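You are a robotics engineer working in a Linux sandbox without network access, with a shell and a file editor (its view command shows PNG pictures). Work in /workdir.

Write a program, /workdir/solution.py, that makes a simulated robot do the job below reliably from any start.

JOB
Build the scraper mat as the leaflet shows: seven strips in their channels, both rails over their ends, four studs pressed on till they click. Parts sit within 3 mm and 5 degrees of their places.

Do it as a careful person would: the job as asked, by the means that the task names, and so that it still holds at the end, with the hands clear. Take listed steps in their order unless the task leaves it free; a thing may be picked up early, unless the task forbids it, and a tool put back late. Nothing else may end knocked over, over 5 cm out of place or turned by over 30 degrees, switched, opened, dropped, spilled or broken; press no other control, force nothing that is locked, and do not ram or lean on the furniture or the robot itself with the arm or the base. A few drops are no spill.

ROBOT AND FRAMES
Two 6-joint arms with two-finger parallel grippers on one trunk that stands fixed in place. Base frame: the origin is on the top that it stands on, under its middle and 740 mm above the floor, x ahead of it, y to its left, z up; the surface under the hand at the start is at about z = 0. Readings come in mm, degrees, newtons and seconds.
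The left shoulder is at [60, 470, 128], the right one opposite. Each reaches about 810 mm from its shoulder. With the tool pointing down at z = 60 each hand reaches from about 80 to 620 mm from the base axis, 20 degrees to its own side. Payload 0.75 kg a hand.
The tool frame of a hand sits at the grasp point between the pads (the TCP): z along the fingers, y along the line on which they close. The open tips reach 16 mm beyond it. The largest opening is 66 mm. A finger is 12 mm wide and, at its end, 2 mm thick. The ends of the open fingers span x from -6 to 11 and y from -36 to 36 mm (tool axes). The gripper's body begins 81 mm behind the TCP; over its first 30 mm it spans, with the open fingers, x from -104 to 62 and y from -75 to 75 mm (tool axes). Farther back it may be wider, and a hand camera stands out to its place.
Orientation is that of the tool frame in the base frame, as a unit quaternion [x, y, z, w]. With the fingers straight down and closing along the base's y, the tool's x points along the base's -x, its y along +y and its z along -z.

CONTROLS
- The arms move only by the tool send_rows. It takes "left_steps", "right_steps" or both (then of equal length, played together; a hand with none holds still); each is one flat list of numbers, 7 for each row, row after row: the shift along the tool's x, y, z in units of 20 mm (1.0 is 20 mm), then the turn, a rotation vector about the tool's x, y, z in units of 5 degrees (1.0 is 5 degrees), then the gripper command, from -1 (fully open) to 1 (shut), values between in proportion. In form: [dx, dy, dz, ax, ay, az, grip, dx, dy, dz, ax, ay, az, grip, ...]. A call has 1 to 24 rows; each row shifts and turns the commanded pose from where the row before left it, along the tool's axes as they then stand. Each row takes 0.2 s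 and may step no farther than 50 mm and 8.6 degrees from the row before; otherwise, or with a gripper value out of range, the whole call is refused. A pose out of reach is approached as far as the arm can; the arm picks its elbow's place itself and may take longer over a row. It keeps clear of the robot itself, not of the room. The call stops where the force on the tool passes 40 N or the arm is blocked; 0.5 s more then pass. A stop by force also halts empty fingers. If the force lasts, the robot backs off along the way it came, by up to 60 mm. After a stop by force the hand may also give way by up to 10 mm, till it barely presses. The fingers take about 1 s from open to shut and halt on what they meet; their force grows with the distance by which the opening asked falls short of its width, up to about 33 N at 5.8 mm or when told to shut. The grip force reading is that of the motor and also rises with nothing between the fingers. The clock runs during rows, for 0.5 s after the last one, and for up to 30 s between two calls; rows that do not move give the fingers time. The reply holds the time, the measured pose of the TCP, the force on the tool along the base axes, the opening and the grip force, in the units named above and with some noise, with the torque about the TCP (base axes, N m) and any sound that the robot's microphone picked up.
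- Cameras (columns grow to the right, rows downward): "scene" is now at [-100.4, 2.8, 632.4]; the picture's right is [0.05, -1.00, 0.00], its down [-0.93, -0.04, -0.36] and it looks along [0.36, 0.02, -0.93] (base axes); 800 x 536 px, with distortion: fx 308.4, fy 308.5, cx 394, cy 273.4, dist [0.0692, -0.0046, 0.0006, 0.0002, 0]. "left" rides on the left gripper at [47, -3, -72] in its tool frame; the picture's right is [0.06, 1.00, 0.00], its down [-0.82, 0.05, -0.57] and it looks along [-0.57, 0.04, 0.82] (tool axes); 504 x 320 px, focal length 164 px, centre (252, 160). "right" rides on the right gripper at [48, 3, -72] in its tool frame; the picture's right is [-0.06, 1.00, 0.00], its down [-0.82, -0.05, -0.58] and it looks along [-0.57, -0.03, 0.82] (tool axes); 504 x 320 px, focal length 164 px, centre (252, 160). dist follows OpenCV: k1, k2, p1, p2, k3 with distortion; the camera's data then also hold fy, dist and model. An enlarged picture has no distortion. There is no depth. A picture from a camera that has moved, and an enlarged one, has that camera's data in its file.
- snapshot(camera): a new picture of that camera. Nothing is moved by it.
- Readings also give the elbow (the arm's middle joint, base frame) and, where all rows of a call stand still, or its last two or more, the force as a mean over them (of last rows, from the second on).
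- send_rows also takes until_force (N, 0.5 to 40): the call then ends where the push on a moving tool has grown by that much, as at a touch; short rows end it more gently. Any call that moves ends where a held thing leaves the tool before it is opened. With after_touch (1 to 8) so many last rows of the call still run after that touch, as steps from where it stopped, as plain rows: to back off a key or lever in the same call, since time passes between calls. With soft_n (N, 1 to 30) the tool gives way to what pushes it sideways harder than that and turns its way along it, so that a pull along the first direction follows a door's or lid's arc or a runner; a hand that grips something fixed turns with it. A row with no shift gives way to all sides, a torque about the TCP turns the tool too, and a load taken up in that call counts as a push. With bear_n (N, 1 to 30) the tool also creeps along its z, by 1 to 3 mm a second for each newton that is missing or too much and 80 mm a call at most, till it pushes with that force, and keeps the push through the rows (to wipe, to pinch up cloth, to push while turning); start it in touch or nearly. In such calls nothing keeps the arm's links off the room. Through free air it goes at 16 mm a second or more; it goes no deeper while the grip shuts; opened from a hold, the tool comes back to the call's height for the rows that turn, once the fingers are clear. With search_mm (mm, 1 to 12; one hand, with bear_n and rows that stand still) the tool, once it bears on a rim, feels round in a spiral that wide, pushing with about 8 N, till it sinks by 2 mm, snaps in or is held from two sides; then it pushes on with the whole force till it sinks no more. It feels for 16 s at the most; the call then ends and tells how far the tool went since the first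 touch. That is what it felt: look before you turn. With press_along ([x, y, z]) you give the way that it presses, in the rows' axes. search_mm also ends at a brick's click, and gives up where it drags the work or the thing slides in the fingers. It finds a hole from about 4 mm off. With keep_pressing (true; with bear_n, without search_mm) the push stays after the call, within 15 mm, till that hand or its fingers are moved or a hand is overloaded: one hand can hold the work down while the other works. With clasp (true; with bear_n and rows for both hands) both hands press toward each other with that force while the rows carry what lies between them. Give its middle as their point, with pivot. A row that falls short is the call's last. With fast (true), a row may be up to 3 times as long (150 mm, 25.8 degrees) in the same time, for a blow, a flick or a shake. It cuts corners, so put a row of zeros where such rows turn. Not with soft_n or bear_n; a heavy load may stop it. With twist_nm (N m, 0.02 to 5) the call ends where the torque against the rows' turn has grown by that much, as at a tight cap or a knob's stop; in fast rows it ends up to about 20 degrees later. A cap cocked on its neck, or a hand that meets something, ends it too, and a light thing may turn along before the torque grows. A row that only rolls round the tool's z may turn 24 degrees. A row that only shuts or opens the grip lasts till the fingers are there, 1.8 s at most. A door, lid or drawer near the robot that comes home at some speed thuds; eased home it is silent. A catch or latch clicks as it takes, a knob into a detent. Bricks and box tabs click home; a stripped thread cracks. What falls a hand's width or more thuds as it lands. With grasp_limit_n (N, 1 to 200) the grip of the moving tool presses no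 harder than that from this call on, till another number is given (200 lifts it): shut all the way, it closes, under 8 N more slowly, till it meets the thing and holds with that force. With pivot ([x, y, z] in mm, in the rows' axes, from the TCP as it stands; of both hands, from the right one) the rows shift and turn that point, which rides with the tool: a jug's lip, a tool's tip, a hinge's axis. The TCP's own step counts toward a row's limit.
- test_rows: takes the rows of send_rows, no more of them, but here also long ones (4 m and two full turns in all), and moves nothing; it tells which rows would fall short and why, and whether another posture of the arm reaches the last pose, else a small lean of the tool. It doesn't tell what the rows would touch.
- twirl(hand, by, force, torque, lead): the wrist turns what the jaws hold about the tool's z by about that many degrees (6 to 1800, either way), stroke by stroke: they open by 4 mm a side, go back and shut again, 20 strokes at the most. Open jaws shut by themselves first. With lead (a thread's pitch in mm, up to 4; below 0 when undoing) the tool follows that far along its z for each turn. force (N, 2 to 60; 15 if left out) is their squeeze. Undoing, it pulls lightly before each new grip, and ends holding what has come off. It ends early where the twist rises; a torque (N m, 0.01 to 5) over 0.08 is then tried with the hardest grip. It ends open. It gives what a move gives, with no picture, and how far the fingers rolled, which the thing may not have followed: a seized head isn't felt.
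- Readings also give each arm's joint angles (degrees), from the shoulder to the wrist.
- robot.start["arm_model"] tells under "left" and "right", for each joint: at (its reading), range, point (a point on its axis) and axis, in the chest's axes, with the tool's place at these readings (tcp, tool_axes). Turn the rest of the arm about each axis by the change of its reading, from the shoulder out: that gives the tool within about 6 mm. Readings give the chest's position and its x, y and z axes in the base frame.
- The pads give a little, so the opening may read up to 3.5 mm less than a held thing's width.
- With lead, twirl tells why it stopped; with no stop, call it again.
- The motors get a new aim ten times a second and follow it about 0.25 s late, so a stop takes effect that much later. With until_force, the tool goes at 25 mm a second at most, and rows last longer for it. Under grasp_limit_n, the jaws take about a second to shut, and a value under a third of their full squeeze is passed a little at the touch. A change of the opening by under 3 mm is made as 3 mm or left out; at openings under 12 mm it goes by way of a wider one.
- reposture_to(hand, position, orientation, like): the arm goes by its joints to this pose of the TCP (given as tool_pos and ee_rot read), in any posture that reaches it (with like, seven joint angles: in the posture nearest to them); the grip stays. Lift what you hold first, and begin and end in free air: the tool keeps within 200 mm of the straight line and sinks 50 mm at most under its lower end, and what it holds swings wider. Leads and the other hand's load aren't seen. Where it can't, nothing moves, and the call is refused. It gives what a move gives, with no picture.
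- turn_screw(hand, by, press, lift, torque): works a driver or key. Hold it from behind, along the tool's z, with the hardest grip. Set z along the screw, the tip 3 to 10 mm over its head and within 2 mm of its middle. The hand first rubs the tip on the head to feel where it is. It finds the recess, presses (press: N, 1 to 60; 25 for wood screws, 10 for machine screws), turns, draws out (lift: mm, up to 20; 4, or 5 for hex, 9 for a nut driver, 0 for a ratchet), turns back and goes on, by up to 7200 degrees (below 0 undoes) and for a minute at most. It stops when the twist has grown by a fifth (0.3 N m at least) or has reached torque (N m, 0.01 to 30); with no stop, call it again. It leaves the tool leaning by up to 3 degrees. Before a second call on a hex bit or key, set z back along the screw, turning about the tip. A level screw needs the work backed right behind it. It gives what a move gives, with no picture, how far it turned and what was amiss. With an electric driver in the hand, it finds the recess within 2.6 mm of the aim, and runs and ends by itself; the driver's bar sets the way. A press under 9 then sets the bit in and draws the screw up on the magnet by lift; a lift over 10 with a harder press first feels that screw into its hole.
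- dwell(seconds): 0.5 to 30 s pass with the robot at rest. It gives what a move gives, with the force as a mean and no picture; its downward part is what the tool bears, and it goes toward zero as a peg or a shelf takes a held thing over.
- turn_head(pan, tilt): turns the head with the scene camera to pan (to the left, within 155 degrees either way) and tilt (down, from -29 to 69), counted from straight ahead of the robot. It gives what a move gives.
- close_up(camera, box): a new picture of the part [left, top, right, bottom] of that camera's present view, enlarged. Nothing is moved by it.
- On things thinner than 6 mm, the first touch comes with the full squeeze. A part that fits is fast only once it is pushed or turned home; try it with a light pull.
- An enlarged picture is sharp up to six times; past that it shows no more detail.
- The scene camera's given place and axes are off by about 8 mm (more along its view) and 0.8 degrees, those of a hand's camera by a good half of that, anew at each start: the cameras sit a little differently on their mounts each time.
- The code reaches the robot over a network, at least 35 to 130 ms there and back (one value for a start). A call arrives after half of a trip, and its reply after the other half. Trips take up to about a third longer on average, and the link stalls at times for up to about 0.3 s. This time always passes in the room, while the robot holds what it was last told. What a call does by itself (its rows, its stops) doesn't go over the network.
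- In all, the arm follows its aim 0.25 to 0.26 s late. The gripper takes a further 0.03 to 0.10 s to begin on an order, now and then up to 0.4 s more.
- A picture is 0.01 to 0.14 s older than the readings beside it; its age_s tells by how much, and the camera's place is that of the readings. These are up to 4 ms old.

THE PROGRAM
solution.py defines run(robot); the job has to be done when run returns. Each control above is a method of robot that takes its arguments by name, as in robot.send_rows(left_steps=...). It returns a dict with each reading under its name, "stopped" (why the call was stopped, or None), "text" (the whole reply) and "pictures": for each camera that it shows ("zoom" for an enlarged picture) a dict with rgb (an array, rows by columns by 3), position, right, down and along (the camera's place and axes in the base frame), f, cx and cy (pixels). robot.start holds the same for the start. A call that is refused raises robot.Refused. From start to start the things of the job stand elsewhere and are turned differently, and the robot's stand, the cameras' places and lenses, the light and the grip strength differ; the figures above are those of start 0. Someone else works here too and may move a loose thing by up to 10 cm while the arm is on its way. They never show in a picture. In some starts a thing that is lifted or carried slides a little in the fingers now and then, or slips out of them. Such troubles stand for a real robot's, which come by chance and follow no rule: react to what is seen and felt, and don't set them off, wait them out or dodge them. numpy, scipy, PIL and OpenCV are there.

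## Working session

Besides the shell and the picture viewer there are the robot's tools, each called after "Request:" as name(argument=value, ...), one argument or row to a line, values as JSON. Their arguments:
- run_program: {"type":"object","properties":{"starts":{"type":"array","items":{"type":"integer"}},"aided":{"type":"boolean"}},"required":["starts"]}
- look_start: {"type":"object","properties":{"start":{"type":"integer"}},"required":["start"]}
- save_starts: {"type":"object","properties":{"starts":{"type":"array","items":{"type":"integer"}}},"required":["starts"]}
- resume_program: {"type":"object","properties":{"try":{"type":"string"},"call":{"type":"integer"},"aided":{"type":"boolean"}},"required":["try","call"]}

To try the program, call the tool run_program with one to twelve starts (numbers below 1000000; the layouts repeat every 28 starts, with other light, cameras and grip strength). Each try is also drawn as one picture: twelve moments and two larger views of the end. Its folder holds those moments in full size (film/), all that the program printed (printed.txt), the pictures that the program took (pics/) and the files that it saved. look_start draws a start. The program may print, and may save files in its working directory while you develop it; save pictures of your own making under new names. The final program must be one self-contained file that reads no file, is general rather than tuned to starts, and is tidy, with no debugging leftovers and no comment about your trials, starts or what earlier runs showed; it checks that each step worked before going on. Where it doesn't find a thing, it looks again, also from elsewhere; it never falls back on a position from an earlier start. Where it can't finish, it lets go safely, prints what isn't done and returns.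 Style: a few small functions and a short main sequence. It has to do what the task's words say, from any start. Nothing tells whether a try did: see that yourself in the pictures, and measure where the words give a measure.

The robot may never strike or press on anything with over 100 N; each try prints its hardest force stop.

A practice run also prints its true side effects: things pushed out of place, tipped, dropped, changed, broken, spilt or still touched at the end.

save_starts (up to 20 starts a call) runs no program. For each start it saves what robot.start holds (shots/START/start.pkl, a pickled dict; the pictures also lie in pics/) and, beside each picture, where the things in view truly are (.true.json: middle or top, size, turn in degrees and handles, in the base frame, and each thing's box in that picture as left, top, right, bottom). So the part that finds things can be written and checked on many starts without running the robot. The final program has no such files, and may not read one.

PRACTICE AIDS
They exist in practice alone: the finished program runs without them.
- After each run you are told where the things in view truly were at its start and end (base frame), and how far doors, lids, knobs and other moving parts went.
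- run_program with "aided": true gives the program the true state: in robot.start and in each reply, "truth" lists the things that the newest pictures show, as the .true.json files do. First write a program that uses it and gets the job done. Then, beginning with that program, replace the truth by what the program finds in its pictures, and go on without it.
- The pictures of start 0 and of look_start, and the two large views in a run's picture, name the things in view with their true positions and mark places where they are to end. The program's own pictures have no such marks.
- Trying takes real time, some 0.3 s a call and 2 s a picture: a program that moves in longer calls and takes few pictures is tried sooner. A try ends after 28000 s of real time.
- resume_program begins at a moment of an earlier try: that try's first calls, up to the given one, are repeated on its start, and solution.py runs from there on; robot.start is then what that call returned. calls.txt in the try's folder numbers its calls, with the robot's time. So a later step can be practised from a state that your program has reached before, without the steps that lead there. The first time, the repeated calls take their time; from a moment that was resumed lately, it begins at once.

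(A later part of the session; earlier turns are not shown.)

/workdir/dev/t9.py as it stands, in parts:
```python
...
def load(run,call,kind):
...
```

View /workdir/runs/018_start113/film.png

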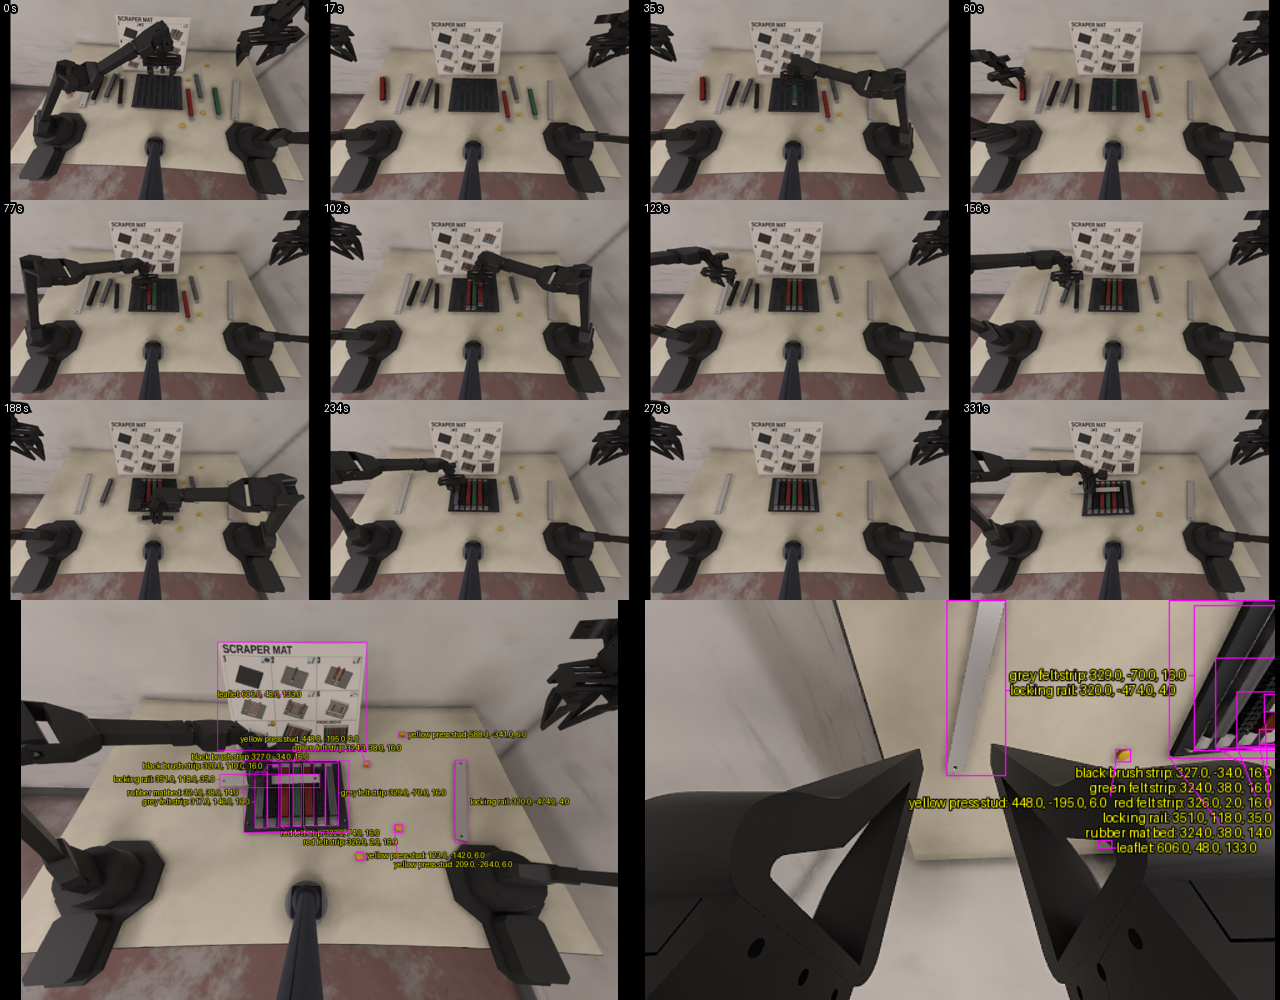

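```bash
cd /workdir; sed -n 520,560p runs/018_start113/log.txt | cut -c1-210; cat > /tmp/a.py <<'E'
import pickle,numpy as np
np.set_printoptions(precision=1,suppress=True,linewidth=200)
L=pickle.load(open('runs/018_start113/log.pkl','rb'))
for e in L:
    if e['call']>=255: print(e['call'],e['plan'],e['q'],e['cmd'],e['slack'])
s=pickle.load(open('shots/1/start.pkl','rb'));print(s['arm_model']['left'])
E
python3 /tmp/a.py
```

```text
[250]   refit bed match 1.00 1.00 moved [-0.   -0.04 -0.    0.    0.   -0.  ] at [336.4  21.3  -0.    0.    0.   -0.1]
[250]   refit rail match 0.48 0.72 moved [ 1.37  4.91 -0.    0.   -0.   -0.02] at [439.5  22.4  12.    0.   -0.   89.9]
[250] empty rail False
[250] BRING rail 0
[251]   refit leaflet match 1.00 1.00 moved [-1.21 -0.14 -0.    0.   -0.   -0.01] at [505.7  63.9   0.   -0.   -0.    2.4]
[251]   refit rail match 1.00 1.00 moved [-0.59 -0.48 -0.   -0.   -0.   -0.01] at [344.7 456.8  -0.   -0.   -0.    3.5]
[251]   refit rail match 1.00 1.00 moved [-0.74  0.09 -0.    0.    0.   -0.04] at [ 310.  -452.3   -0.     0.     0.   -16.3]
[251]   refit stud match 1.00 1.00 moved [ 0.    0.08 -0.04  0.    0.    0.  ] at [ 579.8 -320.7    9.6 -110.3   29.8  110.3]
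[251]   refit stud match 1.00 1.00 moved [-0.21 -0.14 -0.   -0.   -0.   -0.  ] at [ 199.8 -242.3    0.     0.     0.    -0.4]
[251]   refit stud match 1.00 1.00 moved [ 0.    0.1   0.05 -0.    0.   -0.  ] at [ 441.  -174.9    9.7 -117.7   18.3  117.7]
[251]   refit stud match 1.00 1.00 moved [-0.36 -0.01 -0.   -0.   -0.    0.  ] at [ 114.  -120.4    0.     0.     0.    -0.1]
[251] PICK left rail [345.3 457.3   4.   -0.   -0.    3.5] q0  cost 5.7 hold [  0.    0.   -0.5   0.  -12.    0. ] goal [444.4  21.   12.    0.    0.  -90.1]
[252]   l 11 at [343.3 459.   65.4] off [-2.   1.6 -0.1] [0.  0.5 0.4] dq [-0.28 -0.07  0.    0.1   0.59  0.05] F [ 1.  -2.4  5.3] gap 53.1 0.0 t 283.7
[253]   learn l 200 match 1.00 1.00 133 shift [-0.3 -2.  -0.2] [-0.19  0.05  0.03] 
[253]   learn l 1 match 1.00 1.00 134 shift [-0. -0.  0.] [0.01 0.01 0.01] 
[253]   refit rail match 1.00 1.00 moved [-0.01  0.01 -0.    0.   -0.   -0.01] at [345.3 457.3  -0.   -0.   -0.    3.5]
[254]   l 3 at [344.  457.2  20.8] off [ 0.4 -0.1  0.5] [0.2 0.2 0.3] dq [ 0.16  0.12 -0.28 -0.34  0.41  0.69] F [0.3 1.4 5.6] gap 53.1 0.1 t 285.0
[255]   learn l 200 match 1.00 1.00 130 shift [ 0.4 -0.6  0.6] [ 0.03 -0.05 -0.09] 
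[255]   learn l 1 match 1.00 1.00 130 shift [ 0.1 -0.   0.1] [ 0.01  0.03 -0.02] 
[255]   refit rail match 1.00 1.00 moved [-0.12  0.02 -0.   -0.   -0.    0.03] at [345.1 457.4  -0.   -0.   -0.    3.5]
[256]   l 4 at [345.5 457.7   3.4] off [ 0.4  0.3 -0.1] [-0.2 -0.3 -0.3] dq [-0.22 -0.11  0.23  0.33 -0.49 -0.73] F [ 0.8 -1.2  6.1] gap 53.1 0.0 t 286.4
[257]   l 1 at [345.4 458.2   2.9] off [-0.2  0.6 -0.5] [0.  0.1 0. ] dq [-0.1  0.1  0.   0.   0.  -0.1] F [ 2.9 -2.3  8.2] gap 31.3 32.9 t 287.6
[258]   l 5 at [343.9 458.9  51.7] off [-1.5  0.7 -1.2] [ 0.   0.1 -0.2] dq [-0.13 -0.06  0.32  0.08 -0.13 -0.33] F [ 0.8 -0.5 -9.8] gap 31.3 32.9 t 289.2
[258] PICK -> [-0.3  0.   0.6  0.   0.2  0. ]
[260]   l 35 at [399.5  20.4  61.4] off [-1.7 -0.5 -3.5] [0.2 0.  0.2] dq [ 0.21  0.01  0.62 -0.14 -0.5   0.31] F [-14.1  17.5  -3.7] gap 31.3 32.7 t 297.6
[260] SIGHT
[261]   refit bed match 1.00 1.00 moved [ 0.01  0.   -0.    0.   -0.    0.01] at [336.4  21.3  -0.    0.    0.   -0.1]
[262]   learn l 200 match 0.97 0.95 364 shift [-0.9  0.6  0.7] [0.02 0.19 0.05] [ 0.  0.  0.  0. -0.  0.]
[262]   learn l 1 match 0.97 0.83 401 shift [ 0.  0. -0.] [-0.03  0.02  0.01] [ 0.  0.  0.  0. -0.  0.]
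[262]   learn l 100 match 1.00 0.88 120 shift [0. 0. 0.] [ 0. -0.  0.] [ 0.4  0.   0.3  0.  -0.3  0.2]
[262]   learn l 100 match 1.00 1.00 134 shift [ 0.5  0.  -0.1] [-0.07  0.14 -0.03] [ 0.3  0.2  0.6 -0.1  0.2  0. ]
[262] SIGHT -> [ 62.9  -0.5  59.9  -0.4   0.3 -89.6] grip [-0.1  0.2 -2.  -0.  12.1  0.2]
[262] THREAD_ON
[263]   l 9 at [445.4  21.4  39.5] off [ 1.1 -0.   0.5] [ 0.  0. -0.] dq [-0.09  0.75 -1.57  0.04  0.86  0.  ] F [-14.5  17.2  -3.2] gap 31.3 32.0 t 300.3
[263] SIGHT
[264]   refit bed match 1.00 1.00 moved [ 0.01 -0.01 -0.    0.   -0.   -0.  ] at [336.4  21.3  -0.    0.    0.   -0.1]
[265]   learn l 100 match 1.00 1.00 120 shift [ 0. -0.  0.] [ 0.01  0.01 -0.  ] [-0.3 -0.1 -0.3 -0.  -0.1  0. ]
[265]   learn l 100 match 1.00 0.93 142 shift [ 0.1 -0.4 -0. ] [-0.07  0.01  0.01] [ 0.6  0.  -0.1  0.  -0.   0. ]
[265] SIGHT -> [109.2  -0.7  37.2  -0.2  -0.1 -90. ] grip [ 0.2  0.1 -2.5 -0.  12.   0.2]
[266]   l 1 at [443.6  22.3  29.7] off [-0.7  0.6 -2.7] [ 0.   0.1 -0. ] dq [ 0.01 -0.45  1.39  0.04 -0.84 -0.14] F [ 20.8 -22.9  -0.3] gap 31.3 32.3 t 301.2
[267]   l 1 at [445.   21.8  35. ] off [0.7 0.1 2.7] [-0.  -0.2  0. ] dq [ 0.01 -0.15 -0.21 -0.16  0.16  0.06] F [-17.1  19.7  -2.5] gap 31.3 33.5 t 302.0
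256 [  9.8  -2.  137.6  -8.1  34.6  14.8] [  9.6  -2.1 137.8  -7.8  34.1  14.1] [  9.4  -2.1 137.8  -7.8  33.6  13.8] [-1.  1.  1. -1. -1. -1.]
257 [  9.6  -2.1 137.8  -7.8  34.1  14.1] [  9.5  -2.  137.8  -7.8  34.1  14. ] [  9.4  -2.1 137.8  -7.8  33.6  13.8] [-1.  1.  1. -1. -1. -1.]
258 [  9.5  -9.2 133.6  -6.8  45.5  12.7] [  9.4  -9.3 133.9  -6.7  45.4  12.4] [  9.3 -11.3 132.9  -6.5  45.3  12.4] [-1. -1. -1.  1.  1. -1.]
260 [ 51.6  46.8  45.6   4.6  80.1 -41.8] [ 51.8  46.8  46.2   4.5  79.6 -41.5] [ 51.8  46.9  44.6   4.6  80.  -41.6] [ 1.  1. -1. -1.  1.  1.]
263 [ 48.5  59.6  26.1   4.6  87.1 -44.2] [ 48.4  60.3  24.5   4.6  88.  -44.2] [ 48.2  59.7  24.5   4.8  87.6 -44.5] [-1.   1.  -1.   0.6  1.  -1. ]
266 [ 48.5  59.2  28.1   4.5  85.6 -44.5] [ 48.5  58.7  29.5   4.5  84.8 -44.6] [ 48.5  56.4  28.7   4.5  84.9 -44.7] [ 1. -1.  1. -1. -1. -1.]
267 [ 48.5  59.2  28.1   4.5  85.6 -44.5] [ 48.5  59.   27.9   4.3  85.8 -44.4] [ 48.5  59.   26.7   4.5  86.1 -44.4] [ 0.9  1.  -1.  -1.   1.   1. ]
268 [ 48.5  59.2  28.1   4.5  85.6 -44.5] [ 48.6  58.9  28.9   4.6  85.2 -44.4] [ 48.5  59.1  27.6   4.8  85.6 -44.6] [ 0.7  1.   1.   1.  -1.  -0.6]
269 [ 48.5  59.2  28.1   4.5  85.6 -44.5] [ 48.4  59.6  27.    4.7  86.2 -44.5] [ 48.1  59.4  26.1   4.5  86.4 -44.7] [-1.  1. -1. -1.  1. -1.]
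270 [ 48.5  59.2  28.1   4.5  85.6 -44.5] [ 48.5  59.6  26.9   4.1  86.4 -44.3] [ 48.5  56.8  27.9   4.3  85.5 -44.6] [ 1.  -1.   1.  -1.  -1.  -0.1]
273 [ 48.6  59.7  26.9   4.2  86.5 -44.3] [ 48.6  59.5  27.8   4.2  86.3 -44.5] [ 48.6  59.   27.7   4.6  85.9 -44.5] [1.  1.  0.6 1.  1.  0.4]
274 [ 48.6  59.7  26.9   4.2  86.5 -44.3] [ 48.6  59.9  26.6   4.2  86.5 -44.3] [ 48.4  59.3  26.3   4.7  86.2 -44.3] [-0.  1. -1.  1.  1.  1.]
275 [ 48.6  59.7  26.9   4.2  86.5 -44.3] [ 48.4  59.8  27.4   4.6  86.5 -44.4] [ 48.2  57.   27.2   4.7  86.2 -44.2] [-1. -1.  1.  1.  1.  1.]
276 [ 48.6  59.7  26.9   4.2  86.5 -44.3] [ 48.5  59.4  26.7   4.2  86.4 -44.3] [ 48.7  57.   26.1   4.1  86.3 -44.1] [ 1. -1. -1. -1.  1.  1.]
277 [ 48.6  59.7  26.9   4.2  86.5 -44.3] [ 48.6  59.5  27.6   4.1  86.2 -44.1] [ 48.7  59.4  26.9   4.3  86.4 -44.1] [1.  1.  1.  0.1 1.  1. ]
278 [ 48.6  59.5  28.4   4.3  85.2 -44.5] [ 48.6  60.   27.4   4.2  86.2 -44.2] [ 48.5  59.4  27.7   4.6  85.1 -44.7] [-0.  1.  1.  1. -1. -1.]
279 [ 48.6  59.4  29.8   4.3  84.  -44.6] [ 48.5  59.3  28.6   4.2  84.8 -44.6] [ 48.5  57.2  29.1   4.6  83.9 -44.8] [-0. -1.  1.  1. -1. -1.]
280 [ 48.6  60.1  24.7   4.2  88.3 -44. ] [ 48.5  60.3  25.2   4.2  87.8 -44.3] [ 48.5  60.   23.4   4.4  88.5 -44.1] [-0.   1.  -1.  -0.3  1.   1. ]
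281 [ 48.6  60.1  24.7   4.2  88.3 -44. ] [ 48.8  60.4  22.9   4.2  89.4 -43.8] [ 48.7  57.8  22.9   4.5  88.9 -43.8] [ 1.  -1.  -1.   0.4  1.   1. ]
282 [ 48.6  60.1  24.7   4.2  88.3 -44. ] [ 48.6  59.1  26.7   4.2  87.1 -44.1] [ 48.2  57.5  25.4   4.6  87.5 -44.2] [-1. -1.  1.  1. -1. -1.]
285 [ 49.1  67.8  10.5   2.7  96.4 -42.7] [ 49.   65.8  15.3   2.7  94.  -42.9] [ 49.   68.3   8.6   2.8  97.1 -42.7] [ 1.  1. -1. -1.  1.  1.]
286 [ 49.1  67.3  11.7   2.7  95.7 -42.8] [ 49.1  64.4  18.2   2.7  92.1 -42.9] [ 49.1  69.8   4.9   2.8  98.8 -42.6] [ 1.  1. -1. -1.  1.  1.]
287 [ 49.1  67.8  10.6   2.7  96.4 -42.7] [ 49.2  61.2  24.4   2.8  89.7 -42.9] [ 49.1  73.2  -2.6   2.8 103.1 -42.4] [ 1.  1. -1. -1.  1.  1.]
288 [ 49.1  70.    6.1   2.7  98.6 -42.5] [ 49.1  52.   42.4   2.6  80.  -43.5] [ 48.8  82.  -20.9   2.7 112.  -42. ] [-1.  1. -1. -1.  1.  1.]
289 [ 49.1  66.   14.3   2.7  94.6 -42.9] [ 49.1  36.7  70.9   2.7  65.8 -43.7] [ 48.9  96.  -49.    2.9 126.6 -41.5] [-0.3  1.  -1.   0.5  1.   1. ]
292 [ 49.1  18.9 101.6   3.8  47.8 -45.1] [ 49.1  18.9 101.6   3.8  47.8 -45.1] [ 48.9  77.2 -18.    4.  108.5 -43. ] [0. 0. 0. 0. 0. 0.]
292 [ 49.1  18.9 101.6   3.8  47.8 -45.1] [ 49.1  18.9 101.6   3.8  47.8 -45.1] [ 48.9  77.2 -18.    4.  108.5 -43. ] [0. 0. 0. 0. 0. 0.]
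292 [ 49.1  18.9 101.6   3.8  47.8 -45.1] [ 49.1  18.9 101.6   3.8  47.8 -45.1] [ 48.9  77.2 -18.    4.  108.5 -43. ] [0. 0. 0. 0. 0. 0.]
292 [ 49.1  18.9 101.6   3.8  47.8 -45.1] [ 49.1  18.9 101.6   3.8  47.8 -45.1] [ 48.9  77.2 -18.    4.  108.5 -43. ] [0. 0. 0. 0. 0. 0.]
292 [ 49.1  18.9 101.6   3.8  47.8 -45.1] [ 49.1  18.9 101.6   3.8  47.8 -45.1] [ 48.9  77.2 -18.    4.  108.5 -43. ] [0. 0. 0. 0. 0. 0.]
292 [ 49.1  18.9 101.6   3.8  47.8 -45.1] [ 49.1  18.9 101.6   3.8  47.8 -45.1] [ 48.9  77.2 -18.    4.  108.5 -43. ] [0. 0. 0. 0. 0. 0.]
292 [ 49.1  18.9 101.6   3.8  47.8 -45.1] [ 49.1  18.9 101.6   3.8  47.8 -45.1] [ 48.9  77.2 -18.    4.  108.5 -43. ] [0. 0. 0. 0. 0. 0.]
292 [ 49.1  18.9 101.6   3.8  47.8 -45.1] [ 49.1  18.9 101.6   3.8  47.8 -45.1] [ 48.9  77.2 -18.    4.  108.5 -43. ] [0. 0. 0. 0. 0. 0.]
292 [ 49.1  18.9 101.6   3.8  47.8 -45.1] [ 49.1  18.9 101.6   3.8  47.8 -45.1] [ 48.9  77.2 -18.    4.  108.5 -43. ] [0. 0. 0. 0. 0. 0.]
292 [ 49.1  18.9 101.6   3.8  47.8 -45.1] [ 49.1  18.9 101.6   3.8  47.8 -45.1] [ 48.9  77.2 -18.    4.  108.5 -43. ] [0. 0. 0. 0. 0. 0.]
292 [ 49.1  18.9 101.6   3.8  47.8 -45.1] [ 49.1  18.9 101.6   3.8  47.8 -45.1] [ 48.9  77.2 -18.    4.  108.5 -43. ] [0. 0. 0. 0. 0. 0.]
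292 [ 49.1  18.9 101.6   3.8  47.8 -45.1] [ 49.1  18.9 101.6   3.8  47.8 -45.1] [ 48.9  77.2 -18.    4.  108.5 -43. ] [0. 0. 0. 0. 0. 0.]
292 [ 49.1  18.9 101.6   3.8  47.8 -45.1] [ 49.1  18.9 101.6   3.8  47.8 -45.1] [ 48.9  77.2 -18.    4.  108.5 -43. ] [0. 0. 0. 0. 0. 0.]
292 [ 49.1  18.9 101.6   3.8  47.8 -45.1] [ 49.1  18.9 101.6   3.8  47.8 -45.1] [ 48.9  77.2 -18.    4.  108.5 -43. ] [0. 0. 0. 0. 0. 0.]
292 [ 49.1  18.9 101.6   3.8  47.8 -45.1] [ 49.1  18.9 101.6   3.8  47.8 -45.1] [ 48.9  77.2 -18.    4.  108.5 -43. ] [0. 0. 0. 0. 0. 0.]
292 [ 49.1  18.9 101.6   3.8  47.8 -45.1] [ 49.1  18.9 101.6   3.8  47.8 -45.1] [ 48.9  77.2 -18.    4.  108.5 -43. ] [0. 0. 0. 0. 0. 0.]
292 [ 49.1  18.9 101.6   3.8  47.8 -45.1] [ 49.1  18.9 101.6   3.8  47.8 -45.1] [ 48.9  77.2 -18.    4.  108.5 -43. ] [0. 0. 0. 0. 0. 0.]
292 [ 49.1  18.9 101.6   3.8  47.8 -45.1] [ 49.1  18.9 101.6   3.8  47.8 -45.1] [ 48.9  77.2 -18.    4.  108.5 -43. ] [0. 0. 0. 0. 0. 0.]
292 [ 49.1  18.9 101.6   3.8  47.8 -45.1] [ 49.1  18.9 101.6   3.8  47.8 -45.1] [ 48.9  77.2 -18.    4.  108.5 -43. ] [0. 0. 0. 0. 0. 0.]
292 [ 49.1  18.9 101.6   3.8  47.8 -45.1] [ 49.1  18.9 101.6   3.8  47.8 -45.1] [ 48.9  77.2 -18.    4.  108.5 -43. ] [0. 0. 0. 0. 0. 0.]
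292 [ 49.1  18.9 101.6   3.8  47.8 -45.1] [ 49.1  18.9 101.6   3.8  47.8 -45.1] [ 48.9  77.2 -18.    4.  108.5 -43. ] [0. 0. 0. 0. 0. 0.]
292 [ 49.1  18.9 101.6   3.8  47.8 -45.1] [ 49.1  18.9 101.6   3.8  47.8 -45.1] [ 48.9  77.2 -18.    4.  108.5 -43. ] [0. 0. 0. 0. 0. 0.]
292 [ 49.1  18.9 101.6   3.8  47.8 -45.1] [ 49.1  18.9 101.6   3.8  47.8 -45.1] [ 48.9  77.2 -18.    4.  108.5 -43. ] [0. 0. 0. 0. 0. 0.]
292 [ 49.1  18.9 101.6   3.8  47.8 -45.1] [ 49.1  18.9 101.6   3.8  47.8 -45.1] [ 48.9  77.2 -18.    4.  108.5 -43. ] [0. 0. 0. 0. 0. 0.]
292 [ 49.1  18.9 101.6   3.8  47.8 -45.1] [ 49.1  18.9 101.6   3.8  47.8 -45.1] [ 48.9  77.2 -18.    4.  108.5 -43. ] [0. 0. 0. 0. 0. 0.]
292 [ 49.1  18.9 101.6   3.8  47.8 -45.1] [ 49.1  18.9 101.6   3.8  47.8 -45.1] [ 48.9  77.2 -18.    4.  108.5 -43. ] [0. 0. 0. 0. 0. 0.]
292 [ 49.1  18.9 101.6   3.8  47.8 -45.1] [ 49.1  18.9 101.6   3.8  47.8 -45.1] [ 48.9  77.2 -18.    4.  108.5 -43. ] [0. 0. 0. 0. 0. 0.]
292 [ 49.1  18.9 101.6   3.8  47.8 -45.1] [ 49.1  18.9 101.6   3.8  47.8 -45.1] [ 48.9  77.2 -18.    4.  108.5 -43. ] [0. 0. 0. 0. 0. 0.]
292 [ 49.1  18.9 101.6   3.8  47.8 -45.1] [ 49.1  18.9 101.6   3.8  47.8 -45.1] [ 48.9  77.2 -18.    4.  108.5 -43. ] [0. 0. 0. 0. 0. 0.]
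292 [ 49.1  18.9 101.6   3.8  47.8 -45.1] [ 49.1  18.9 101.6   3.8  47.8 -45.1] [ 48.9  77.2 -18.    4.  108.5 -43. ] [0. 0. 0. 0. 0. 0.]
292 [ 49.1  18.9 101.6   3.8  47.8 -45.1] [ 49.1  18.9 101.6   3.8  47.8 -45.1] [ 48.9  77.2 -18.    4.  108.5 -43. ] [0. 0. 0. 0. 0. 0.]
292 [ 49.1  18.9 101.6   3.8  47.8 -45.1] [ 49.1  18.9 101.6   3.8  47.8 -45.1] [ 48.9  77.2 -18.    4.  108.5 -43. ] [0. 0. 0. 0. 0. 0.]
292 [ 49.1  18.9 101.6   3.8  47.8 -45.1] [ 49.1  18.9 101.6   3.8  47.8 -45.1] [ 48.9  77.2 -18.    4.  108.5 -43. ] [0. 0. 0. 0. 0. 0.]
292 [ 49.1  18.9 101.6   3.8  47.8 -45.1] [ 49.1  18.9 101.6   3.8  47.8 -45.1] [ 48.9  77.2 -18.    4.  108.5 -43. ] [0. 0. 0. 0. 0. 0.]
292 [ 49.1  18.9 101.6   3.8  47.8 -45.1] [ 49.1  18.9 101.6   3.8  47.8 -45.1] [ 48.9  77.2 -18.    4.  108.5 -43. ] [0. 0. 0. 0. 0. 0.]
292 [ 49.1  18.9 101.6   3.8  47.8 -45.1] [ 49.1  18.9 101.6   3.8  47.8 -45.1] [ 48.9  77.2 -18.    4.  108.5 -43. ] [0. 0. 0. 0. 0. 0.]
292 [ 49.1  18.9 101.6   3.8  47.8 -45.1] [ 49.1  18.9 101.6   3.8  47.8 -45.1] [ 48.9  77.2 -18.    4.  108.5 -43. ] [0. 0. 0. 0. 0. 0.]
292 [ 49.1  18.9 101.6   3.8  47.8 -45.1] [ 49.1  18.9 101.6   3.8  47.8 -45.1] [ 48.9  77.2 -18.    4.  108.5 -43. ] [0. 0. 0. 0. 0. 0.]
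292 [ 49.1  18.9 101.6   3.8  47.8 -45.1] [ 49.1  18.9 101.6   3.8  47.8 -45.1] [ 48.9  77.2 -18.    4.  108.5 -43. ] [0. 0. 0. 0. 0. 0.]
292 [ 49.1  18.9 101.6   3.8  47.8 -45.1] [ 49.1  18.9 101.6   3.8  47.8 -45.1] [ 48.9  77.2 -18.    4.  108.5 -43. ] [0. 0. 0. 0. 0. 0.]
292 [ 49.1  18.9 101.6   3.8  47.8 -45.1] [ 49.1  18.9 101.6   3.8  47.8 -45.1] [ 48.9  77.2 -18.    4.  108.5 -43. ] [0. 0. 0. 0. 0. 0.]
292 [ 49.1  18.9 101.6   3.8  47.8 -45.1] [ 49.1  18.9 101.6   3.8  47.8 -45.1] [ 48.9  77.2 -18.    4.  108.5 -43. ] [0. 0. 0. 0. 0. 0.]
292 [ 49.1  18.9 101.6   3.8  47.8 -45.1] [ 49.1  18.9 101.6   3.8  47.8 -45.1] [ 48.9  77.2 -18.    4.  108.5 -43. ] [0. 0. 0. 0. 0. 0.]
292 [ 49.1  18.9 101.6   3.8  47.8 -45.1] [ 49.1  18.9 101.6   3.8  47.8 -45.1] [ 48.9  77.2 -18.    4.  108.5 -43. ] [0. 0. 0. 0. 0. 0.]
292 [ 49.1  18.9 101.6   3.8  47.8 -45.1] [ 49.1  18.9 101.6   3.8  47.8 -45.1] [ 48.9  77.2 -18.    4.  108.5 -43. ] [0. 0. 0. 0. 0. 0.]
292 [ 49.1  18.9 101.6   3.8  47.8 -45.1] [ 49.1  18.9 101.6   3.8  47.8 -45.1] [ 48.9  77.2 -18.    4.  108.5 -43. ] [0. 0. 0. 0. 0. 0.]
292 [ 49.1  18.9 101.6   3.8  47.8 -45.1] [ 49.1  18.9 101.6   3.8  47.8 -45.1] [ 48.9  77.2 -18.    4.  108.5 -43. ] [0. 0. 0. 0. 0. 0.]
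292 [ 49.1  18.9 101.6   3.8  47.8 -45.1] [ 49.1  18.9 101.6   3.8  47.8 -45.1] [ 48.9  77.2 -18.    4.  108.5 -43. ] [0. 0. 0. 0. 0. 0.]
292 [ 49.1  18.9 101.6   3.8  47.8 -45.1] [ 49.1  18.9 101.6   3.8  47.8 -45.1] [ 48.9  77.2 -18.    4.  108.5 -43. ] [0. 0. 0. 0. 0. 0.]
292 [ 49.1  18.9 101.6   3.8  47.8 -45.1] [ 49.1  18.9 101.6   3.8  47.8 -45.1] [ 48.9  77.2 -18.    4.  108.5 -43. ] [0. 0. 0. 0. 0. 0.]
292 [ 49.1  18.9 101.6   3.8  47.8 -45.1] [ 49.1  18.9 101.6   3.8  47.8 -45.1] [ 48.9  77.2 -18.    4.  108.5 -43. ] [0. 0. 0. 0. 0. 0.]
292 [ 49.1  18.9 101.6   3.8  47.8 -45.1] [ 49.1  18.9 101.6   3.8  47.8 -45.1] [ 48.9  77.2 -18.    4.  108.5 -43. ] [0. 0. 0. 0. 0. 0.]
292 [ 49.1  18.9 101.6   3.8  47.8 -45.1] [ 49.1  18.9 101.6   3.8  47.8 -45.1] [ 48.9  77.2 -18.    4.  108.5 -43. ] [0. 0. 0. 0. 0. 0.]
292 [ 49.1  18.9 101.6   3.8  47.8 -45.1] [ 49.1  18.9 101.6   3.8  47.8 -45.1] [ 48.9  77.2 -18.    4.  108.5 -43. ] [0. 0. 0. 0. 0. 0.]
292 [ 49.1  18.9 101.6   3.8  47.8 -45.1] [ 49.1  18.9 101.6   3.8  47.8 -45.1] [ 48.9  77.2 -18.    4.  108.5 -43. ] [0. 0. 0. 0. 0. 0.]
292 [ 49.1  18.9 101.6   3.8  47.8 -45.1] [ 49.1  18.9 101.6   3.8  47.8 -45.1] [ 48.9  77.2 -18.    4.  108.5 -43. ] [0. 0. 0. 0. 0. 0.]
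292 [ 49.1  18.9 101.6   3.8  47.8 -45.1] [ 49.1  18.9 101.6   3.8  47.8 -45.1] [ 48.9  77.2 -18.    4.  108.5 -43. ] [0. 0. 0. 0. 0. 0.]
{'at': [63.57, 37.83, 0.0, 36.88, 0.04, 106.13, 63.49], 'range': [[-175.0, 175.0], [-104.0, 70.0], [0.0, 0.0], [2.0, 178.0], [-175.0, 175.0], [-105.0, 126.0], [-175.0, 175.0]], 'point': [[60.0, 470.0, -48.0], [60.0, 470.0, 0.0], [60.0, 470.0, 0.0], [162.8, 263.1, 200.5], [248.7, 90.4, 253.2], [291.6, 4.0, 279.6], [290.9, 5.3, 174.9]], 'axis': [[0.0, 0.0, -1.0], [0.8955, 0.4451, 0.0], [0.0, 0.0, 0.0], [0.8955, 0.4451, 0.0], [-0.4293, 0.8638, -0.2638], [0.8956, 0.4449, -0.0006], [0.007, -0.0127, 0.9999]], 'slides': [False, False, False, False, False, False, False], 'tcp': [290.3, 6.5, 79.9], 'tool_axes': [[-1.0, 0.0009, 0.0062], [0.0009, 0.9999, 0.0127], [-0.0062, 0.0127, -0.9999]]}
```

```bash
cd /workdir; grep -n "^\[5[5-9][0-9]\]\|^\[6[01][0-9]\]" runs/018_start122/log.txt | cut -c1-200 | grep -v "learn\|refit" | head -70
```

```text
1072:[551]   r 28 at [ 578.7 -151.2   68.1] off [-1.4  2.5  1.1] [-0.4  0.2  0.3] dq [ 0.34  0.27 -0.83 -0.39  0.9   0.36] F [-20.4  -9.4  -2.6] gap 41.1 0.0 t 615.8
1076:[553]   r 3 at [ 579.3 -158.6   24. ] off [ 0.8 -2.1  2.6] [ 0.2 -0.1 -0.4] dq [-0.24 -0.41  0.3   0.12 -0.08  0.09] F [4.  2.3 4. ] gap 41.1 0.0 t 617.1
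1077:[554]   r 1 at [ 578.2 -155.7   18.6] off [-0.4  0.8 -2.7] [ 0.   0.1 -0. ] dq [ 0.06  0.29  0.    0.12 -0.18 -0.01] F [-18.6  -9.4  -0.4] gap 41.1 0.1 t 618.0
1078:[555]   r 1 at [ 579.9 -155.6   23.4] off [1.3 0.9 2.1] [ 0.1 -0.5  0.1] dq [ 0.06 -0.11 -0.1  -0.08 -0.28 -0.11] F [20.6 10.5 -3. ] gap 41.1 0.1 t 618.8
1079:[556]   r 1 at [ 577.5 -156.3   21.8] off [-1.1  0.2  0.4] [ 0.1  0.1 -0.2] dq [ 0.06 -0.21  0.3   0.02 -0.08  0.29] F [3.9 1.3 4.6] gap 41.1 0.1 t 619.5
1083:[558]   r 4 at [ 580.5 -154.5    3.4] off [ 0.4 -0.8 -1.6] [-0.4  0.2  0.2] dq [-0.05  0.36 -0.48 -0.29  0.49 -0.06] F [-12.7  -6.8   3.2] gap 41.1 0.0 t 621.0
1084:[559]   r 1 at [ 579.9 -152.5    3.8] off [-0.2  1.2 -1.2] [ 0.   0.3 -0. ] dq [ 0.05  0.36 -0.48  0.11  0.39  0.14] F [17.4  7.  -3.9] gap 41.1 0.1 t 621.8
1085:[560]   r 1 at [ 580.9 -153.8    5.7] off [ 0.8 -0.1  0.7] [ 0.1 -0.4  0.1] dq [-0.05 -0.14  0.22  0.11 -0.41 -0.36] F [20.2 11.2 -3.5] gap 41.1 0.1 t 622.6
1086:[561]   r 1 at [ 581.1 -154.5    5.6] off [ 0.1 -0.7 -0. ] [ 0.   0.1 -0. ] dq [-0.1  0.   0.   0.1  0.1 -0.1] F [ 3.5  1.6 -0.3] gap 18.4 30.3 t 623.7
1087:[562]   r 5 at [ 582.3 -155.1   53.3] off [ 1.2 -0.6 -2.3] [-0.2  0.1  0.1] dq [-0.1   0.47 -0.46 -0.06  0.21 -0.11] F [-1.7 -0.1 -9.2] gap 18.4 29.8 t 625.3
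1088:[562] PICK -> [ 0.1  0.2 -0.6 -0.2  0.1 -0. ]
1089:[563] REFUSED send_rows row 3 steps farther than a row can; nothing moved
1090:[563]   r 48 at [ 315.3 -267.7   56.1] off [0. 0. 0.] [ 0.  0. -0.] dq [0. 0. 0. 0. 0. 0.] F [-10.3  -4.3  -1.9] gap 18.4 29.6 t 631.2
1091:[563] TROUBLE in bring refused: row 3 steps farther than a row can; nothing moved
1092:[563] RECOVER
1093:[564]   r 3 at [ 312.7 -267.9   86.6] off [-2.6 -0.2  1.6] [ 0.2 -0.2  0.3] dq [ 0.1  -0.67  0.43  0.17  0.06 -0.3 ] F [ 0.8 -0.9 -9.3] gap 18.4 30.4 t 632.4
1094:[565] PUT_DOWN [ 581.2 -154.2    0.    -0.1   -0.2    1.6]
1095:[566]   r 14 at [ 579.1 -155.1   53.4] off [-2.  -0.6 -2.2] [-0.3  0.4 -0.2] dq [ 0.1  -0.03  0.34 -0.26  0.11  0.39] F [-19.2  -9.7  -1.8] gap 18.4 30.2 t 636.7
1100:[569]   r 4 at [ 580.9 -154.2   14. ] off [-0.2  0.2  0.5] [ 0.4  0.2 -0.1] dq [-0.12 -0.02  0.    0.53  0.12 -0.19] F [3.7 2.2 5.3] gap 18.4 29.8 t 638.3
1101:[570]   r 3 at [ 581.5 -153.8    5.7] off [0.4 0.6 2.2] [ 0.2 -0.5 -0.1] dq [ 0.08 -0.4   0.44 -0.01 -0.6   0.04] F [2.  0.  8.6] gap 18.4 29.8 t 639.4
1102:[571]   r 1 at [ 581.5 -154.     4.3] off [ 0.  -0.2 -1.4] [-0.  -0.  -0.1] dq [ 0.   0.1  0.1  0.  -0.2  0. ] F [ 6.8  2.9 -1.2] gap 28.4 0.0 t 640.7
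1103:[572]   r 5 at [ 577.3 -162.1   51.6] off [-0.1 -0.8 -0.8] [-0.1 -0.1 -0.2] dq [ 0.01 -0.12  0.35 -0.2  -0.32  0.17] F [-1.3  0.6 -7.9] gap 28.4 0.0 t 642.2
1104:[574]   r 28 at [ 301.8 -469.2  278.1] off [ 1.8  0.7 -1.9] [ 0.4 -0.   0.1] dq [-0.24  0.22  0.2   0.45 -0.47 -0.2 ] F [ 2.2  1.4 -7.5] gap 28.4 0.0 t 649.3
1107:[575] SEATED stud False
1108:[575] BRING stud 1
1110:[577]   recognise stud [ 576. -152.    0.] -> 3.4 1.00 stud [ 581.2 -153.2    6.    -0.    -0.     1.2] q0 
1111:[577] PICK right stud [ 581.2 -153.2    6.    -0.    -0.     1.2] q0  cost 6.1 hold [   0.     0.    -1.    25.1   14.5 -117.9] goal [ 239.1  -41.7   21.     0.     0.  -119.8]
1112:[579]   r 28 at [ 578.8 -151.8   69.9] off [-2.4  1.4  2.9] [-0.2  0.   0.8] dq [ 0.21 -0.27 -0.15 -0.09  0.63 -0.39] F [-20.3 -10.7  -2.3] gap 41.4 0.1 t 659.4
1116:[581]   r 3 at [ 579.8 -155.7   22.3] off [0.3 0.3 1. ] [ 0.1 -0.2 -0.2] dq [ 0.04 -0.15  0.13 -0.02 -0.24  0.21] F [5.  2.5 6. ] gap 41.4 0.1 t 660.6
1120:[583]   r 4 at [ 581.2 -153.3    4.1] off [ 0.1 -0.1 -0.9] [-0.1  0.  -0.3] dq [ 0.06  0.05  0.07 -0.22 -0.16  0.47] F [-16.2  -8.9   2.5] gap 41.4 0.2 t 662.1
1121:[584]   r 1 at [ 583.1 -152.1    4.5] off [1.9 1.2 0.4] [ 0.1 -0.1  0.2] dq [ 0.   0.4 -0.8  0.   0.3 -0.1] F [-12.9  -7.    1. ] gap 18.3 30.0 t 663.2
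1122:[585]   r 6 at [ 581.  -151.3   53.3] off [-2.1  0.8 -1.2] [ 0.1 -0.1  0.4] dq [ 0.1  -0.28  0.77  0.26 -0.5  -0.51] F [-1.  -0.6 -8.2] gap 18.3 30.3 t 665.0
1123:[585] PICK -> [-1.  -1.6  0.5 -0.   0.  -0. ]
1124:[586] REFUSED send_rows row 3 steps farther than a row can; nothing moved
1125:[586]   r 48 at [ 321.4 -263.6   60.3] off [0. 0. 0.] [-0. -0. -0.] dq [0. 0. 0. 0. 0. 0.] F [-9.9 -5.7 -3.1] gap 18.3 29.9 t 670.9
1126:[586] TROUBLE in bring refused: row 3 steps farther than a row can; nothing moved
1127:[586] RECOVER
1128:[587]   r 3 at [ 325.7 -261.7   89.6] off [4.3 1.9 4.6] [ 0.2 -0.1  0.9] dq [-0.3   0.48 -1.5   0.16  1.17 -1.04] F [  0.    1.7 -10.2] gap 18.3 30.3 t 672.1
1129:[588] PUT_DOWN [ 582.2 -153.7    0.    -0.    -0.1    1. ]
1130:[589]   r 13 at [ 583.5 -156.4   54.1] off [ 0.5 -4.3 -0.4] [-0.4  0.1 -0.2] dq [-0.3  -0.18  0.27 -0.34  0.2  -0.01] F [-20.1  -9.4  -1.2] gap 18.3 30.3 t 676.2
1135:[592]   r 5 at [ 583.1 -149.4   11.3] off [ 0.1  2.9 -0.8] [ 0.2  0.4 -0. ] dq [ 0.15  0.55 -0.87  0.19  0.53  0.28] F [2.6 1.7 5.5] gap 18.3 30.1 t 678.0
1136:[593]   r 1 at [ 583.  -153.3    8.6] off [ 0.  -1.  -3.6] [-0.1 -0.1  0. ] dq [-0.05  0.15  0.43 -0.01 -0.57 -0.22] F [20.2 10.5 -2.6] gap 18.3 30.4 t 678.7
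1137:[594]   r 1 at [ 581.6 -153.    11.3] off [-1.4 -0.7 -0.8] [0.  0.2 0.1] dq [-0.05 -0.15  0.43  0.19 -0.07 -0.22] F [-0.4 -0.5 -8.3] gap 18.3 29.7 t 679.5
1138:[595]   r 3 at [ 582.4 -151.8    2.9] off [-0.6  0.4  0.8] [-0.   0.2 -0. ] dq [ 0.05 -0.03 -0.14 -0.03  0.31  0.19] F [-7.  -3.7  3.3] gap 18.3 30.3 t 680.6
1139:[596]   r 1 at [ 582.6 -151.     3. ] off [0.2 0.8 0.1] [-0.  -0.2  0.1] dq [ 0.1  0.   0.  -0.1 -0.2  0. ] F [ 7.1  2.5 -1.1] gap 28.3 0.0 t 681.4
1140:[597]   r 5 at [ 577.2 -156.8   53.7] off [-1.4  1.3  2.4] [-0.1  0.3 -0. ] dq [ 0.19 -0.09 -0.38 -0.2   0.67  0.46] F [-0.9  0.2 -7.2] gap 28.3 0.1 t 682.9
1141:[599]   r 28 at [ 300.9 -469.5  280.2] off [0.9 0.4 0.2] [ 0.1 -0.2 -0.3] dq [-0.02  0.01 -0.05  0.14 -0.19  0.33] F [ 0.9  1.  -7.9] gap 28.3 0.0 t 690.1
1144:[600] SEATED stud False
1145:[600] BRING stud 2
1147:[602]   recognise stud [ 580. -152.    0.] -> 3.4 1.00 stud [ 578.3 -152.2    9.6   -0.    -0.   -12. ] q1 
1148:[602] PICK right stud [ 578.3 -152.2    9.6   -0.    -0.   -12. ] q1  cost 27.8 hold [  0.    0.   -1.   26.6  26.6 -87.1] goal [ 404.8 -237.    11.    23.5   87.8  -23.5]
1149:[603]   r 23 at [ 578.  -153.3   70.7] off [-0.4 -1.1  0. ] [-0.4 -0.6  0.7] dq [ 0.02 -0.19  0.22 -0.38 -0.07 -0.74] F [-17.3  -8.4   0.9] gap 33.3 0.1 t 698.9
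1153:[605]   r 3 at [ 579.8 -157.1   26.1] off [ 1.9 -0.7  1.8] [ 0.2 -0.  -0.5] dq [-0.12 -0.07 -0.16  0.02 -0.09  0.45] F [4.1 1.7 5.9] gap 33.3 0.1 t 700.2
1154:[606]   r 1 at [ 578.7 -156.9   22.3] off [ 0.7 -0.5 -2. ] [ 0.2  0.2 -0.3] dq [-0.12  0.23  0.04  0.32 -0.19 -0.05] F [3.  1.4 3.7] gap 33.3 0.2 t 700.9
1158:[608]   r 3 at [ 576.4 -151.4    8.5] off [-2.5  0.5 -0.1] [0.1 0.1 0.3] dq [ 0.08 -0.27  0.56  0.25 -0.03 -0.4 ] F [-15.6  -7.    3.6] gap 33.3 0.1 t 702.2
1159:[609]   r 1 at [ 578.5 -152.     8.7] off [-0.4 -0.1  0. ] [0.1 0.  0.1] dq [-0.02 -0.07  0.16  0.15 -0.03 -0.2 ] F [-19.9  -6.3   0.2] gap 33.3 0.1 t 702.9
1160:[610]   r 1 at [ 579.3 -152.     8.7] off [ 0.8  0.  -0. ] [-0.  -0.1  0. ] dq [ 0.   0.1 -0.2 -0.1  0.   0. ] F [-5.4 -2.   2.6] gap 0.0 21.8 t 704.1
1161:[611]   r 1 at [ 579.3 -152.     8.7] off [ 0.8  0.  -0. ] [-0.  -0.1  0. ] dq [ 0.   0.1 -0.2 -0.1  0.   0. ] F [-11.8  -4.2   1. ] gap 33.0 0.0 t 705.2
1162:[611] TROUBLE in pick the grasp has missed
1163:[611] TROUBLE in bring the grasp has missed
1164:[611] RECOVER
1165:[612]   r 8 at [ 580.4 -151.4   83.2] off [ 1.1  0.6 -1.8] [-0.3  0.1 -0. ] dq [ 0.1   0.5  -0.7  -0.4   0.26  0.39] F [-0.6 -0.2 -8.4] gap 33.0 0.0 t 707.4
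1166:[614]   r 23 at [ 302.6 -470.8  274.6] off [ 2.6 -0.9 -5.4] [ 0.2  0.6 -0.1] dq [-0.35  0.69  0.48  0.16 -0.56 -0.18] F [ 1.6  1.  -8.3] gap 33.0 0.1 t 713.7
1169:[615] SEATED stud False
1170:[615] BRING stud 3
1172:[617]   recognise stud [ 580. -144.    0.] -> 3.4 1.00 stud [ 582.5 -143.2    6.    -0.    -0.     0.4] q0 
1173:[617] PICK right stud [ 582.5 -143.2    6.    -0.    -0.     0.4] q0  cost 9.0 hold [  0.    0.   -1.   17.8 -30.8  58.2] goal [239.1 -41.7  21.    0.    0.  -29.8]
1174:[618]   r 22 at [ 580.3 -139.9   69.6] off [-2.2  3.3  2.6] [-0.1  0.   0.2] dq [ 0.41 -0.17 -0.24 -0.33  0.37  0.49] F [-17.4  -8.8  -0.8] gap 41.0 0.0 t 721.6
```

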